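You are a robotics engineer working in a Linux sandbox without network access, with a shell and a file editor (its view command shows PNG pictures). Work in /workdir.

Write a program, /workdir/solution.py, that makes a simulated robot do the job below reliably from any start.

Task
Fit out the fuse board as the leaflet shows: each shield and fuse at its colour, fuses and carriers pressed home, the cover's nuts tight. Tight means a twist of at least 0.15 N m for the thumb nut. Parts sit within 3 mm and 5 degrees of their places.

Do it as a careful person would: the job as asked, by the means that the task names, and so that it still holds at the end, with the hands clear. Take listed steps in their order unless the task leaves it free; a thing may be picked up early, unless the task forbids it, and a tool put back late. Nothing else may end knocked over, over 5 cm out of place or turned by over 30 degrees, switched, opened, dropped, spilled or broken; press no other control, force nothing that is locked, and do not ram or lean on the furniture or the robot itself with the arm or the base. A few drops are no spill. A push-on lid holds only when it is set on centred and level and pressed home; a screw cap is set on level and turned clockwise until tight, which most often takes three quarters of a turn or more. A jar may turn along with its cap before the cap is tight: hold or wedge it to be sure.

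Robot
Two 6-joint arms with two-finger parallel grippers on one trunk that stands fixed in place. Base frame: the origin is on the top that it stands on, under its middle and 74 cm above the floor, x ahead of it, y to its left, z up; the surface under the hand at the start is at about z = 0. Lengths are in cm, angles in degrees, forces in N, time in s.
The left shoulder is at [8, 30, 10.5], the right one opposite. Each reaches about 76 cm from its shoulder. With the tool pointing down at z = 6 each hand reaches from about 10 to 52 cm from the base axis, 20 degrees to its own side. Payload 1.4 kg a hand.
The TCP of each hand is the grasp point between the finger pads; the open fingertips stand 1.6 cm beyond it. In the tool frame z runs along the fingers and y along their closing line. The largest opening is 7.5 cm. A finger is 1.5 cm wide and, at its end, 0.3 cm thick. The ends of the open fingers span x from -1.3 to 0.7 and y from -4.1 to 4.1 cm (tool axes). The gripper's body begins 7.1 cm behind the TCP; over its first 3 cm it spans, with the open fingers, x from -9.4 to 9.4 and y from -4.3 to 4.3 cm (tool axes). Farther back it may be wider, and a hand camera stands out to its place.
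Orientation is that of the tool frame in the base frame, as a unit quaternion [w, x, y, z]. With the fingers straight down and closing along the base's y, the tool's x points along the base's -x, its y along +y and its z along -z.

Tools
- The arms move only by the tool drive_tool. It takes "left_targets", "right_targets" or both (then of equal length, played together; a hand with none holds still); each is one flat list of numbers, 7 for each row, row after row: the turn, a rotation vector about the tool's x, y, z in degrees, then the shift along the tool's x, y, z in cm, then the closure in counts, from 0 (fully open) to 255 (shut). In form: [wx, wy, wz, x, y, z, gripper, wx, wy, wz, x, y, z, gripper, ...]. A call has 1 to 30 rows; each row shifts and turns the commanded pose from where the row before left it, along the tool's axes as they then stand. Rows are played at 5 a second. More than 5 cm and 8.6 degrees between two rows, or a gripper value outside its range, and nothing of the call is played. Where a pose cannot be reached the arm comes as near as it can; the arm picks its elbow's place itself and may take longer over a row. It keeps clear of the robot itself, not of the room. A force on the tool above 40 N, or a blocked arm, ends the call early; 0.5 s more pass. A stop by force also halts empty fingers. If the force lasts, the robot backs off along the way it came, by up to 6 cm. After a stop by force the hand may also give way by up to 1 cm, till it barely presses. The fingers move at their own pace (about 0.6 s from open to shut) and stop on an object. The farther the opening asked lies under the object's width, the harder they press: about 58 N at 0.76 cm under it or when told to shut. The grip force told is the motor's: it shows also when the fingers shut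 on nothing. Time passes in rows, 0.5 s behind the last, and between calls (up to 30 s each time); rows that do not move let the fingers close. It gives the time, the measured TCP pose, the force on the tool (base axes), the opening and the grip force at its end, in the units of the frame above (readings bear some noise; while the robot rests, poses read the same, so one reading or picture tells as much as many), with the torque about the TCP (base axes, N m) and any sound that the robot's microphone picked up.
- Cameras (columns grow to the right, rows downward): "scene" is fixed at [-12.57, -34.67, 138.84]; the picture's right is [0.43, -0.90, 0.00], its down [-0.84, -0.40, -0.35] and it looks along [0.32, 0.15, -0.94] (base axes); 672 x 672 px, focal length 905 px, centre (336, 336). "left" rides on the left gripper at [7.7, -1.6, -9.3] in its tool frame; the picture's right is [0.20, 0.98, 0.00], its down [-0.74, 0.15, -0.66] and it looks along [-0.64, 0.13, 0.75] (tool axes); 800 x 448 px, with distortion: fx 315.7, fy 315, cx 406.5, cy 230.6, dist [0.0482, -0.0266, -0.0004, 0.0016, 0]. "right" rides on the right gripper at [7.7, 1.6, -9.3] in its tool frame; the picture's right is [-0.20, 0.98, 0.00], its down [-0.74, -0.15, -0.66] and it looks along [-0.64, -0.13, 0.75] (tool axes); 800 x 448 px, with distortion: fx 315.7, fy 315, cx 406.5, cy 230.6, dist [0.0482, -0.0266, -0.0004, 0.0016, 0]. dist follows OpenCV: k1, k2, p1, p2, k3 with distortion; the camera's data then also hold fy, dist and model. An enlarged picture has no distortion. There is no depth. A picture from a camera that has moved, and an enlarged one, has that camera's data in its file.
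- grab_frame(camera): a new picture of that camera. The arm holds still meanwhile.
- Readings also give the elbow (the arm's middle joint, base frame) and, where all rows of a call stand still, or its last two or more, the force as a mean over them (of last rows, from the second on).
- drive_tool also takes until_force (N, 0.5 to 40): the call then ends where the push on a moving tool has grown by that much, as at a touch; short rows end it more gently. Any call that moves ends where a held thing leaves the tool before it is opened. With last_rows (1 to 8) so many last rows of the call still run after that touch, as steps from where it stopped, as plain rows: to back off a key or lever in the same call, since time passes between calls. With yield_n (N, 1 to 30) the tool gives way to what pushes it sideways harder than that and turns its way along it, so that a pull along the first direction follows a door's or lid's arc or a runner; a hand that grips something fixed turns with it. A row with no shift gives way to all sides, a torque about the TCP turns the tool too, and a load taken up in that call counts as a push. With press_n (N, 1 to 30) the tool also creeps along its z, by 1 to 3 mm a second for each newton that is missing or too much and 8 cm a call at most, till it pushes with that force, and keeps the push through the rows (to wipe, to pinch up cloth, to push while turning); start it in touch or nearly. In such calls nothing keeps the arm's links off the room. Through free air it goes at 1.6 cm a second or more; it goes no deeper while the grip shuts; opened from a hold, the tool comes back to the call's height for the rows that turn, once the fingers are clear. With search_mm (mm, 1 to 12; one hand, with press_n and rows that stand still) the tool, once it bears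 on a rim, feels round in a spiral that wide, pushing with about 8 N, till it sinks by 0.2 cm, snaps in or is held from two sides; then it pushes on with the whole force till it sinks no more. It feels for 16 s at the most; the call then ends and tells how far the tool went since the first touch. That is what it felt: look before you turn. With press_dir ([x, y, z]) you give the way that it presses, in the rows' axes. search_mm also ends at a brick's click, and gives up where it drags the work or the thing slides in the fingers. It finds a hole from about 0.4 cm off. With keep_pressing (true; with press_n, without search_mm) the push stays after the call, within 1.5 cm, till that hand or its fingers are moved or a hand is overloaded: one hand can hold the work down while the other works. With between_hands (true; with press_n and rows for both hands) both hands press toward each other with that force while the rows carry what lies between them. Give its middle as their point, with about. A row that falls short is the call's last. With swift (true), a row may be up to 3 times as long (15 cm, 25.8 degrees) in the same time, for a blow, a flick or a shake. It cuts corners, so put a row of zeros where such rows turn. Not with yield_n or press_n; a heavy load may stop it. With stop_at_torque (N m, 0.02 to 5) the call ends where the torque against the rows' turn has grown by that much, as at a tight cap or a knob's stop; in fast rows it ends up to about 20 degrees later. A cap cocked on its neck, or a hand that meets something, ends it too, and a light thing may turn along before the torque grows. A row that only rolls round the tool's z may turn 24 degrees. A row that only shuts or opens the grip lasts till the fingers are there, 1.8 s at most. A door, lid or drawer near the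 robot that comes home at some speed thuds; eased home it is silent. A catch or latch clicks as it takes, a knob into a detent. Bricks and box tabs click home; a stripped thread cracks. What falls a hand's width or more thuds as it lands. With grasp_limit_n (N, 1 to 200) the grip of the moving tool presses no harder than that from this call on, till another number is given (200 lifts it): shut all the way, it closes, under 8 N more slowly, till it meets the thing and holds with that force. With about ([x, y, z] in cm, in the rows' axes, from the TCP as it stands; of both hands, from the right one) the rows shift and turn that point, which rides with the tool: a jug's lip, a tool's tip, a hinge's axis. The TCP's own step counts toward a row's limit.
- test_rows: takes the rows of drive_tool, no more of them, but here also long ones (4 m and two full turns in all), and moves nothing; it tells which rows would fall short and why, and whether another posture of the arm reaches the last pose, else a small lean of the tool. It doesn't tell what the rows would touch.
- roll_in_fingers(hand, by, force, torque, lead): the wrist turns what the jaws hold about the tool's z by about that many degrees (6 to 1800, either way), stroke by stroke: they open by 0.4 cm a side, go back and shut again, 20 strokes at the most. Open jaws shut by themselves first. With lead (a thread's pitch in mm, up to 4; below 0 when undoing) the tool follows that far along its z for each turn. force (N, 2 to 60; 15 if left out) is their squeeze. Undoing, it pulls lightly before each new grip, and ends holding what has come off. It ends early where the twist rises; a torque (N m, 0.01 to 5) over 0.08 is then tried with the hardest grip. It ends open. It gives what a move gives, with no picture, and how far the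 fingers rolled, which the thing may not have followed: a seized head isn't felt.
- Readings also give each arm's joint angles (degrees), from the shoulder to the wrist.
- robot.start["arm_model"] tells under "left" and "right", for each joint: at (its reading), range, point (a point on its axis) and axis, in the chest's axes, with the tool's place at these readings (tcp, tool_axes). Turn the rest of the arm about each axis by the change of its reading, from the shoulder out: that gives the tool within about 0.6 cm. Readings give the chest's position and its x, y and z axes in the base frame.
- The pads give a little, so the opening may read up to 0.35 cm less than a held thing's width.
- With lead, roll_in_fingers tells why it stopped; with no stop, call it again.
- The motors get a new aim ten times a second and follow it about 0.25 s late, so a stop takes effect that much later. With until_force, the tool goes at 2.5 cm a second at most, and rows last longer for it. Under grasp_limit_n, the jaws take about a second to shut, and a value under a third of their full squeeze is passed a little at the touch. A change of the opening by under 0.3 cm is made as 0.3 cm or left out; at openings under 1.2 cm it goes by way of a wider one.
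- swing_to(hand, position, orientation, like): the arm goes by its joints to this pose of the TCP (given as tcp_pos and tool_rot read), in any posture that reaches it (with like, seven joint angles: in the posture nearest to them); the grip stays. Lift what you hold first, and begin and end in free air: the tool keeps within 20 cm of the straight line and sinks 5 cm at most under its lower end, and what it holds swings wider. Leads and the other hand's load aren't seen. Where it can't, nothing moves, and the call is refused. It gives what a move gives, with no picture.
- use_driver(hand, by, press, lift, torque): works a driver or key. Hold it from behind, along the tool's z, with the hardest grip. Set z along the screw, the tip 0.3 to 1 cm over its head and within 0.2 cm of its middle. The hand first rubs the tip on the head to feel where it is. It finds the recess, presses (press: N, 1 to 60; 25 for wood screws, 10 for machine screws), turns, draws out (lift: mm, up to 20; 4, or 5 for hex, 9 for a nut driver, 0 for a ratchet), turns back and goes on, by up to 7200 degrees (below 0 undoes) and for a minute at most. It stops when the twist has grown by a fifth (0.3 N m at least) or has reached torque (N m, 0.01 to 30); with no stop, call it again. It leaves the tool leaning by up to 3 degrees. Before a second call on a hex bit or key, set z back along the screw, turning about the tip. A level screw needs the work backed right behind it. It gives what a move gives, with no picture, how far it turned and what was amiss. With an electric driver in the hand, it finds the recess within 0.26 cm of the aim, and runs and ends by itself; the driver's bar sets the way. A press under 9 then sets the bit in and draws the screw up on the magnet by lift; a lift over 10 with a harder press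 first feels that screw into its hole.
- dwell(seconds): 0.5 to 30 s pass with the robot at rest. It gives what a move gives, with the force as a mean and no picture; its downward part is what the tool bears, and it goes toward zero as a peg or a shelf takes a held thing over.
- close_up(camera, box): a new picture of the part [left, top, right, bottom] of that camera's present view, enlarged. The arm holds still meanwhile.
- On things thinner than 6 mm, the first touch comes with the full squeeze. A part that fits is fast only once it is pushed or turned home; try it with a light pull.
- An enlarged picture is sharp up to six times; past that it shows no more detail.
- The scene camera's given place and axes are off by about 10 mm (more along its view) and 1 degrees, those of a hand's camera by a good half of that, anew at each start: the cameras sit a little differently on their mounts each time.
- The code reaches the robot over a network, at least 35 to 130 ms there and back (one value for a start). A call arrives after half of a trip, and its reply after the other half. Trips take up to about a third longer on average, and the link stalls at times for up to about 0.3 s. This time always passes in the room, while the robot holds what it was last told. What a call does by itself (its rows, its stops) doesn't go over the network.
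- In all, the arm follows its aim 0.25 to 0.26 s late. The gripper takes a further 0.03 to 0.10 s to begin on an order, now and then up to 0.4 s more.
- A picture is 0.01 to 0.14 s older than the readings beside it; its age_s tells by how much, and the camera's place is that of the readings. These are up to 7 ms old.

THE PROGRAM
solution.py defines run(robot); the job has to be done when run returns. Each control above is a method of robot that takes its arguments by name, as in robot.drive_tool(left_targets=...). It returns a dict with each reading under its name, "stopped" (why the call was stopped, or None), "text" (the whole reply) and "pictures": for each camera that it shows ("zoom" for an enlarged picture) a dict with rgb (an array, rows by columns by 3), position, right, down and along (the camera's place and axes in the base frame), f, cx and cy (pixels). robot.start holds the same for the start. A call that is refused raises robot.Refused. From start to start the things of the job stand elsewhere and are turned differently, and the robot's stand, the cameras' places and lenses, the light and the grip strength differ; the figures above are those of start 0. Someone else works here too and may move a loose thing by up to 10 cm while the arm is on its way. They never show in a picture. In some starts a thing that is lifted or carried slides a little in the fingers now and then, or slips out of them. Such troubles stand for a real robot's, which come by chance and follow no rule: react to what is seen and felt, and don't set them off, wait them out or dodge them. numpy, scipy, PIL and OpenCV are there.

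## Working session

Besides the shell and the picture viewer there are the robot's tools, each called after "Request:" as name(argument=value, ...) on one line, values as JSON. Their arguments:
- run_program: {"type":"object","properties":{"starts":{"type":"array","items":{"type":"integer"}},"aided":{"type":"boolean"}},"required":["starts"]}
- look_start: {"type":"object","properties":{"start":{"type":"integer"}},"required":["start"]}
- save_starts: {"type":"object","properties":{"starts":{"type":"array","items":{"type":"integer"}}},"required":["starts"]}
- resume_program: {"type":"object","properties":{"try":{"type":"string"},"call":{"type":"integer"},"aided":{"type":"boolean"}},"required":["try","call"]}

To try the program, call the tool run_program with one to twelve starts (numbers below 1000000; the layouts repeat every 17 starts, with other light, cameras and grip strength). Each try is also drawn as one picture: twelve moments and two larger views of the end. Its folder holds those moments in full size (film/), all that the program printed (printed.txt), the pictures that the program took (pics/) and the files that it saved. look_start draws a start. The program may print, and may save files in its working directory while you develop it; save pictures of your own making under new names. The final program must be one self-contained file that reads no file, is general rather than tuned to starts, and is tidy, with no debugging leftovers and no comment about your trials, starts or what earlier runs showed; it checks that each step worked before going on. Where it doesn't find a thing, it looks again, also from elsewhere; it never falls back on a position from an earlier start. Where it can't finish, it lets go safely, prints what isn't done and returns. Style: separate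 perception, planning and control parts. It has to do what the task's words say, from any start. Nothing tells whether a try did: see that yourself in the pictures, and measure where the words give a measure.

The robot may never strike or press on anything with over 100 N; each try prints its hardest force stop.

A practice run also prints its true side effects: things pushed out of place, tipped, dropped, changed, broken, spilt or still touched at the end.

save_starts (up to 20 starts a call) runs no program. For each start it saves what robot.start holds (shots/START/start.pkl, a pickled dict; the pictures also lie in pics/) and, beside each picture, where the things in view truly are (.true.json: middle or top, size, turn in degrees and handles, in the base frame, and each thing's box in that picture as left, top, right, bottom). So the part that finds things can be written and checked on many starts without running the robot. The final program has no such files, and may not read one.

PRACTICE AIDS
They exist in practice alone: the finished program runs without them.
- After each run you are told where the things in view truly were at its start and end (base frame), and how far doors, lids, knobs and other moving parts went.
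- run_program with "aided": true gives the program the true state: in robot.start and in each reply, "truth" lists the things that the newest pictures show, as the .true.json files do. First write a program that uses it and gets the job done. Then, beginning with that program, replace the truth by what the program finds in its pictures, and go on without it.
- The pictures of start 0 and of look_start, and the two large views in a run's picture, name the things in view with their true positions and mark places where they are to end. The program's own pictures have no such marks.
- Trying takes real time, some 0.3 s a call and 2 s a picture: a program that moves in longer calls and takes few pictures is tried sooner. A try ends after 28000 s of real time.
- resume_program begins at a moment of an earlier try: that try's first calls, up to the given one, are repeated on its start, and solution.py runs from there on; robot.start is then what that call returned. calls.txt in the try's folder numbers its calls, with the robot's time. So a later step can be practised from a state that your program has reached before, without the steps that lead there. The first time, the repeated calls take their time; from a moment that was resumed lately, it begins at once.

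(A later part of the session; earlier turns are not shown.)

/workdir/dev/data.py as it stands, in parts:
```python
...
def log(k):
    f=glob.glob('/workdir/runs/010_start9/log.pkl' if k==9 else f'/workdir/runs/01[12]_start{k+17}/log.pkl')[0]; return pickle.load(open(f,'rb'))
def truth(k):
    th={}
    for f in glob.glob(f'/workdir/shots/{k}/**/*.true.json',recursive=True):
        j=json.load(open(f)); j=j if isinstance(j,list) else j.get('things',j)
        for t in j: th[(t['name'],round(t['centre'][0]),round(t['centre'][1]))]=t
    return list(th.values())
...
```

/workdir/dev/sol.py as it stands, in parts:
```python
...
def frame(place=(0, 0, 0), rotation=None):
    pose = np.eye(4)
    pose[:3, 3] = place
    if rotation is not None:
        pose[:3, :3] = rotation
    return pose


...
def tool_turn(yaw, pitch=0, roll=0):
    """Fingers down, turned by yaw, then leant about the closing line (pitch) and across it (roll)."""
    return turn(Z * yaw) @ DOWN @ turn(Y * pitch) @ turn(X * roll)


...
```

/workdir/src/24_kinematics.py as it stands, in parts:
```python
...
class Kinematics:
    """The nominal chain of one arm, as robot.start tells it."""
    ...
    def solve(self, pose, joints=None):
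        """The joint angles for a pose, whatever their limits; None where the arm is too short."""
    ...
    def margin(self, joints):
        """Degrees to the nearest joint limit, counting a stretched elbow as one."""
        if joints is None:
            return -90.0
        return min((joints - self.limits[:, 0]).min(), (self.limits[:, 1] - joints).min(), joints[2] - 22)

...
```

```bash
cd /workdir; cat build.py dev/data.py dev/e_survey.py dev/t_world.py mont.py; ls runs | tr '\n' ' '
```

```text
import glob,sys
parts=sorted(glob.glob('/workdir/src/*.py'))
text='\n'.join(open(p).read().rstrip('\n')+'\n' for p in parts)
open('/workdir/dev/sol.py','w').write(text)
if len(sys.argv)>1:
    if sys.argv[1]=='final': open('/workdir/solution.py','w').write(text)
    else: open('/workdir/solution.py','w').write("import sys; sys.path.insert(0,'/workdir/dev')\n"+open(f'/workdir/dev/{sys.argv[1]}.py').read())
import sys,glob,json,pickle,time; sys.path.insert(0,'/workdir/dev'); sys.path.insert(0,'/workdir')
from sol import *
from mont import mont
np.set_printoptions(precision=2,suppress=True,linewidth=200)
def log(k):
    f=glob.glob('/workdir/runs/010_start9/log.pkl' if k==9 else f'/workdir/runs/01[12]_start{k+17}/log.pkl')[0]; return pickle.load(open(f,'rb'))
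def truth(k):
    th={}
    for f in glob.glob(f'/workdir/shots/{k}/**/*.true.json',recursive=True):
        j=json.load(open(f)); j=j if isinstance(j,list) else j.get('things',j)
        for t in j: th[(t['name'],round(t['centre'][0]),round(t['centre'][1]))]=t
    return list(th.values())
def mosaic(tiles):
    rgb=np.vstack([np.hstack([tiles[3*i+j]['rgb'] for i in range(3)]) for j in range(3)]); p=tiles[0]
    return View(rgb,p['f'],(p['cx'],p['cy']),camera_pose(p))
def draw(im,view,shape,pose,col=(255,0,255),blocks=(),r=1):
    for u in view.pixels(carry(pose,view.contour(shape,pose,blocks).points)): cv2.circle(im,tuple(u.round().astype(int).tolist()),r,col,-1)
    return im
def bgr(view): return view.smooth.clip(0,255).astype(np.uint8)[...,::-1].copy()
from sol import *
import pickle,time
np.set_printoptions(precision=2,suppress=True,linewidth=200)
def polar(arm,r,az,z,yaw=0,pitch=0):
    return frame(arm.kin.foot+[r*math.cos(math.radians(az)),r*math.sin(math.radians(az)),z],tool_turn(az+yaw,pitch))
def run(robot):
    cal=Calibration(); arms=[Arm(robot,s,cal) for s in('left','right')]; log=dict(scene=[],hand=[],fing=[],start=robot.start)
    def go(a,*T,**k): a.follow([a.kin.solve(t) for t in T],**k)
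    def tiles():
        out=[]
        for i in range(3):
            for j in range(3):
                out.append(robot.close_up(camera='scene',box=[224*i,224*j,224*i+224,224*j+224])['pictures']['zoom'])
        log['scene'].append((out,[a.joints for a in arms]))
    for a,s in zip(arms,(1,-1)):
        a.get_in_step(); az=bearing(a.tool[:3,3]-a.kin.foot)
        go(a,polar(a,26,az,16,0,-5),polar(a,24,80*s,16,0,-5),rest=2)
        shots=[]
        for w,z in((7.5,1),(4.5,1.6),(2,2.5)):
            a.open_to(w); v=a.look(z,carry(a.tool,(0,0,-1))); shots.append((v,round(a.opening,2)))
            log['fing'].append((a.side,v.smooth.astype(np.uint8),v.focal,v.centre,a.opening,inverse(a.kin.pose(a.joints))@v.told))
        a.mount,sc=find_mount(shots,a.nominal_mount); print(a.side,round(sc,2),step_between(a.nominal_mount,a.mount)); a.open_to(7.5)
    tiles()
    for a,s in zip(arms,(1,-1)):
        for az,yaw in((50,0),(15,0),(-20,0),(-50,0),(-30,-70),(30,-70)):
            go(a,polar(a,25,az*s,16,yaw*s,-3),rest=1)
            p=robot.close_up(camera=a.side,box=[0,0,800,448])['pictures']['zoom']; log['hand'].append((a.side,p,a.joints,a.heading,a.tool,a.mount))
        go(a,polar(a,22,5*s,16,0,-5))
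    tiles()
    pickle.dump(log,open('log.pkl','wb'))
from data import *
from t_parts import NAME
from multiprocessing import Pool
def job(k):
    cv2.setNumThreads(1); L=log(k); T=truth(k); t0=time.time(); st=L['start']; K=[Kinematics(st,s) for s in('left','right')]
    V=[stitch(st['pictures']['scene'],[[tiles[3*i+j] for i in range(3)] for j in range(3)]) for tiles,_ in L['scene']]
    for v,(_,qs) in zip(V,L['scene']): v.blocks=POLE+sum((kk.stand()+kk.links(q)+[s.at(kk.pose(q)) for s in hand_solids(7.5)] for kk,q in zip(K,qs)),[])
    f=max(sum((detect(Plan(v,3.5),BOARD,[]) for v in V),[]),key=lambda f:f.score); B=upright((32.3,f.pose[1,3],0),-90)
    g=fit(V,BOARD.shape,B,camera_doubt(V[0].pose,B,1.5)+spread_of(3,.1,.01,.01,.01,.01),.3,start=f.pose)
    for v in V: v.pose=B@inverse(g.pose)@v.pose
    cal=Calibration(); cal.set_board(B); W=World(cal); l=max((find_leaflet(v,B) for v in V),key=lambda f:f.score); W.leaflet=l.pose
    for v in V: W.observe(v)
    out='%d B%.2f L%.2f'%(k,f.score,l.score); odd=[]
    for kind in LOOSE:
        tt=[t for t in T if t['name']==NAME(kind)]; m=W.missing(kind)
        if m: out+=' MISS %s x%d'%(kind.name,m)
        for th in W.loose(kind):
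            d=min([norm(th.place[:2]-t['centre'][:2]) for t in tt]+[99])
            if d>3.5 and len(tt)==kind.count: out+=' FALSE %s %.2f'%(kind.name,th.score); odd.append(th)
            elif th.score<.6 and kind is not NUT: out+=' weak %s %.2f'%(kind.name,th.score)
    print(out,'%.0fs'%(time.time()-t0),flush=True)
    return B,l.pose,[(LOOSE.index(t.kind),t.pose,t.score) for t in W.things]
if __name__=='__main__':
    R=Pool(2).map(job,range(17)); pickle.dump(R,open('/tmp/worlds.pkl','wb'))
import cv2, numpy as np, sys
def mont(files,out,cols=4,w=None):
    ims=[cv2.imread(f) if isinstance(f,str) else f for f in files]
    if w: ims=[cv2.resize(i,(w,int(i.shape[0]*w/i.shape[1])),interpolation=cv2.INTER_AREA) for i in ims]
    H=max(i.shape[0] for i in ims); W=max(i.shape[1] for i in ims)
    rows=(len(ims)+cols-1)//cols
    g=np.zeros((rows*H,cols*W,3),np.uint8)
    for k,i in enumerate(ims):
        g[k//cols*H:k//cols*H+i.shape[0],k%cols*W:k%cols*W+i.shape[1]]=i
    cv2.imwrite(out,g)
if __name__=='__main__':
    mont(sys.argv[4:],sys.argv[1],int(sys.argv[2]),int(sys.argv[3]))
002_start4 003_start4 004_start4 005_start16 005_start2 005_start9 006_start2 007_start2 008_start15 009_start0 010_start9 011_start17 011_start18 011_start19 011_start20 011_start21 011_start22 011_start23 011_start24 012_start25 012_start27 012_start28 012_start29 012_start30 012_start31 012_start32 012_start33 
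```

View /workdir/start0/pics/000_scene.png

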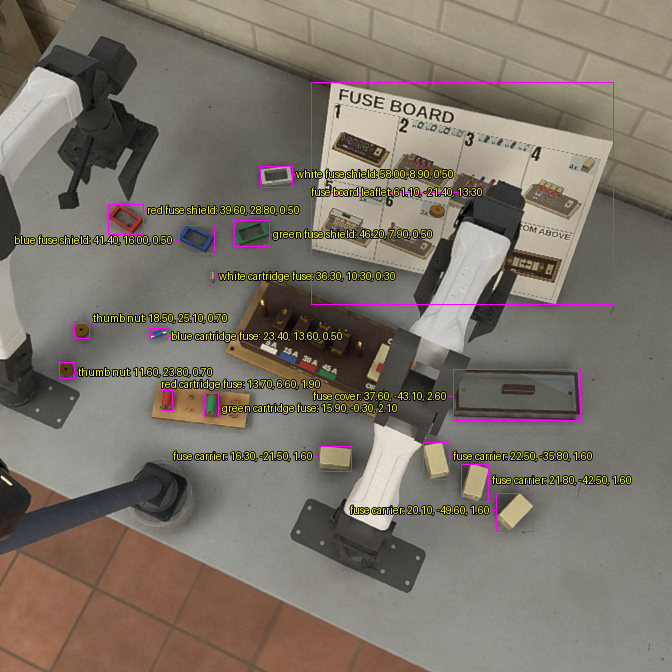

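```bash
cd /workdir; ls -t v | head -60 | tr '\n' ' '; echo; ls runs/003_start4 runs/004_start4 runs/004_start4/pics | head -80 | tr '\n' ' '; cat dev/t_parts.py | head -20
```

```text
a.png b.png grid2.png grid1.png grid0.png 
runs/003_start4: calls.txt film film.png pics printed.txt solution.py  runs/004_start4: calls.txt film film.png log.pkl pics printed.txt solution.py  runs/004_start4/pics: 000_left.json 000_left.png 000_right.json 000_right.png 000_scene.json 000_scene.png 003_zoom.json 003_zoom.png 004_zoom.json 004_zoom.png 005_zoom.json 005_zoom.png 006_zoom.json 006_zoom.png 009_zoom.json 009_zoom.png 010_zoom.json 010_zoom.png 011_zoom.json 011_zoom.png 012_zoom.json 012_zoom.png 014_zoom.json 014_zoom.png 015_zoom.json 015_zoom.png 016_zoom.json 016_zoom.png 017_zoom.json 017_zoom.png 019_zoom.json 019_zoom.png 020_zoom.json 020_zoom.png 021_zoom.json 021_zoom.png 022_zoom.json 022_zoom.png 025_zoom.json 025_zoom.png 026_zoom.json 026_zoom.png 027_zoom.json 027_zoom.png 028_zoom.json 028_zoom.png 030_zoom.json 030_zoom.png 031_zoom.json 031_zoom.png 032_zoom.json 032_zoom.png 033_zoom.json 033_zoom.png 035_zoom.json 035_zoom.png 036_zoom.json 036_zoom.png 037_zoom.json 037_zoom.png 038_zoom.json 038_zoom.png from data import *
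from multiprocessing import Pool
NAME=lambda k:{'shield':k.colour+' fuse shield','fuse':k.colour+' cartridge fuse','carrier':'fuse carrier','cover':'fuse cover','nut':'thumb nut','rest':'fuse rest'}[k.family]
def job(k):
    cv2.setNumThreads(1); L=log(k); T=truth(k); res=[]
    V=[stitch(L['start']['pictures']['scene'],[[tiles[3*i+j] for i in range(3)] for j in range(3)]) for tiles,_ in L['scene']]
    f=max((detect(Plan(v,3.5),BOARD,[])[0] for v in V),key=lambda f:f.score); B=upright((32.3,f.pose[1,3],0),-90)
    g=fit(V,BOARD.shape,B,camera_doubt(V[0].pose,B,1.5)+spread_of(.1,3,.01,.01,.01,.01)[[1,0,2,3,4,5]][:,[1,0,2,3,4,5]],.3,start=f.pose)
    for v in V: v.pose=B@inverse(g.pose)@v.pose
    l=max((find_leaflet(v,B) for v in V),key=lambda f:f.score); blocks=BOARD.shape.bodies(B)+LEAFLET.shape.bodies(l.pose)
    for c,v in enumerate(V):
        P=Plan(v,0.9)
        for kind in LOOSE:
            tt=[t for t in T if t['name']==NAME(kind)]
            for f in detect(P,kind,blocks):
                d=[norm(f.pose[:2,3]-t['centre'][:2]) for t in tt]; i=int(np.argmin(d)) if d else -1
                u=v.pixels(f.pose[:3,3]); s=int(v.scale(f.pose[:3,3])*max(2.5,kind.half.max()*1.3)); crop=None
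                if f.score>.3:
                    im=cv2.getRectSubPix(bgr(v) if not hasattr(v,'b') else v.b,(2*s,2*s),tuple(map(float,u))); v.b=getattr(v,'b',None) if hasattr(v,'b') else bgr(v); crop=cv2.resize(im,(150,150),interpolation=cv2.INTER_CUBIC)
                    for p in (v.pixels(carry(f.pose,v.contour(kind.shape,f.pose).points))-u+s)*75/s: cv2.circle(crop,tuple(p.round().astype(int).tolist()),0,(255,0,255),-1)
```

```bash
cd /workdir; python3 mont.py v/a.png 5 400 $(ls runs/004_start4/pics/*zoom.png | head -30) ; python3 mont.py v/b.png 5 400 $(ls runs/003_start4/pics/*.png | head -30)
```

```text
(no output)
```

View /workdir/v/a.png

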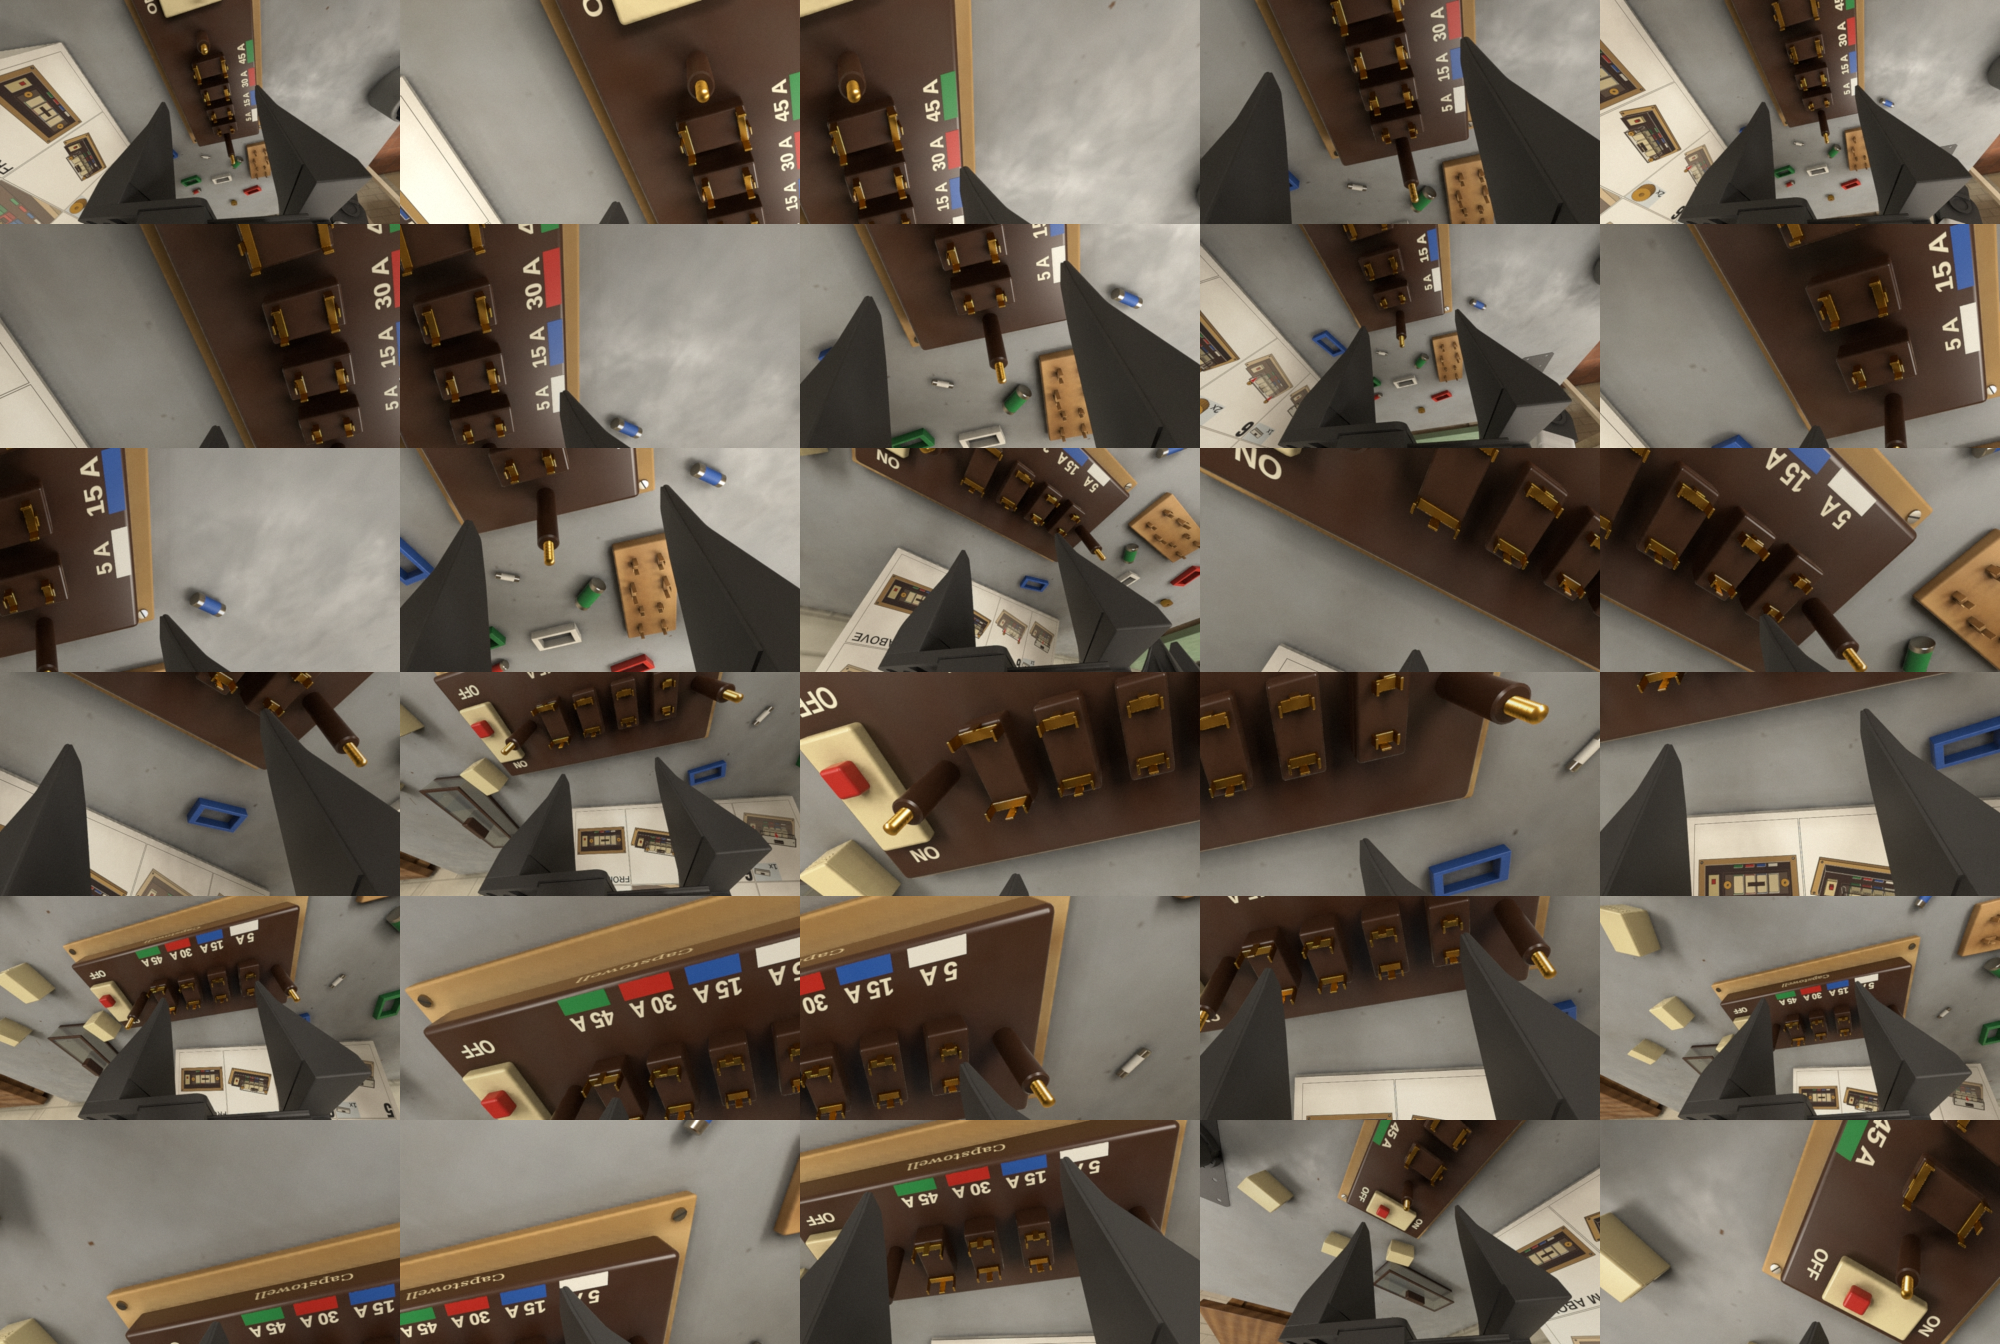

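```bash
cd /workdir; python3 - <<'E'
import pickle,sys
sys.path.insert(0,'dev')
from data import *
L=log(13); st=L['start']
for s in('left','right'):
    k=Kinematics(st,s); print(k.limits.T,k.home,k.foot); print(k.points, k.axes)
k=Kinematics(st,'left')
for r,z,p in((24,16,-5),(27,24,-25),(26,22,-20),(28,28,-35),(10,3,0),(8,3,10),(12,3,20)):
    q=k.solve(frame(k.foot+[r,0,z],tool_turn(0,p))); print(r,z,p,q,k.margin(q))
for t in truth(13): print(t['name'],t['centre'],t.get('size'),t.get('yaw',t.get('turn')))
import time; t=time.time()
for i in range(100): k.solve(frame(k.foot+[30,10,5],tool_turn(40,-10)))
print((time.time()-t)*10,'ms')
E
cat runs/012_start30/printed.txt | tail -5
```

```text
[[-148.  -88.    2.  -88.    2. -118.]
 [ 173.  118.  175.   88.  178.  118.]] [ 0.51 25.32 75.89 79.52 89.62  0.45] [ 6.02 30.    0.  ]
[[ 6.02 30.    6.41]
 [ 8.02 29.98 10.5 ]
 [19.31 29.88 34.37]
 [44.51 29.65 35.49]
 [48.36 29.62 28.04]
 [44.37 29.63 24.56]] [[ 0.    0.   -1.  ]
 [ 0.01  1.    0.  ]
 [ 0.01  1.    0.  ]
 [ 0.01  1.    0.  ]
 [ 1.   -0.01 -0.01]
 [ 0.01  0.01  1.  ]]
[[-148.  -88.    2.  -88.    2. -118.]
 [ 173.  118.  175.   88.  178.  118.]] [ 0.4  26.21 73.53 81.93 89.71  0.42] [  6.02 -30.     0.  ]
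[[  6.02 -30.     6.41]
 [  8.02 -29.98  10.5 ]
 [ 19.68 -29.9   34.19]
 [ 44.84 -29.72  35.96]
 [ 48.57 -29.7   28.44]
 [ 44.52 -29.71  25.03]] [[ 0.    0.    1.  ]
 [-0.01  1.    0.  ]
 [-0.01  1.    0.  ]
 [-0.01  1.    0.  ]
 [-1.   -0.01  0.03]
 [-0.03  0.   -1.  ]]
24 16 -5 [-0.01 -1.51 97.47 79.05 90.   -0.  ] 8.953966569575641
27 24 -25 [-0.01 -8.4  86.26 77.14 90.   -0.  ] 10.861884568424188
26 22 -20 [-0.01 -7.58 89.43 78.15 90.   -0.  ] 9.84995645891523
28 28 -35 [ -0.01 -11.51  82.    74.5   90.    -0.  ] 13.496739523398887
10 3 0 [ -0.01 -26.56 146.63  59.92  90.    -0.01] 28.076113799431454
8 3 10 [ -0.01 -19.63 145.43  64.19  90.01  -0.01] 23.80811186687076
12 3 20 [ -0.01   1.38 132.93  65.69  90.01  -0.  ] 22.314526150498423
white fuse shield [34.3, -2.3, 0.5] [2.9, 5.3, 1.0] 114.0
blue fuse shield [38.8, -13.6, 0.5] [2.9, 5.3, 1.0] -92.0
red fuse shield [44.2, 5.6, 0.5] [2.9, 5.3, 1.0] -83.0
green fuse shield [43.0, -3.3, 0.5] [2.9, 5.3, 1.0] 97.0
fuse cover [34.9, -62.8, 2.6] [19.2, 6.8, 5.2] -91.0
white cartridge fuse [41.7, -8.2, 0.3] [0.6, 2.3, 0.6] 40.0
blue cartridge fuse [11.5, -7.9, 0.5] [1.0, 2.6, 1.0] 126.0
red cartridge fuse [21.2, 8.4, 0.6] [1.3, 2.9, 1.2] 73.0
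green cartridge fuse [31.4, -8.0, 0.8] [1.7, 3.5, 1.6] -23.0
fuse carrier [12.4, -43.4, 1.6] [2.7, 4.6, 3.2] -162.0
fuse carrier [17.8, -54.8, 1.6] [2.7, 4.6, 3.2] -13.0
fuse carrier [24.3, -58.7, 1.6] [2.7, 4.6, 3.2] -12.0
fuse carrier [26.5, -73.0, 1.6] [2.7, 4.6, 3.2] 113.0
thumb nut [33.1, 22.3, 0.7] [2.1, 2.1, 1.4] 140.0
thumb nut [18.4, 13.0, 0.7] [2.1, 2.1, 1.4] 28.0
fuse board leaflet [58.6, -38.3, 13.3] [42.0, 19.3, 26.5] -107.0
0.5938434600830078 ms
left 0.93 [-0.12 -0.15  0.23 -0.35 -0.27 -0.27]
right 0.9 [ 0.1  -0.46 -0.89 -0.22 -0.19 -0.13]
```

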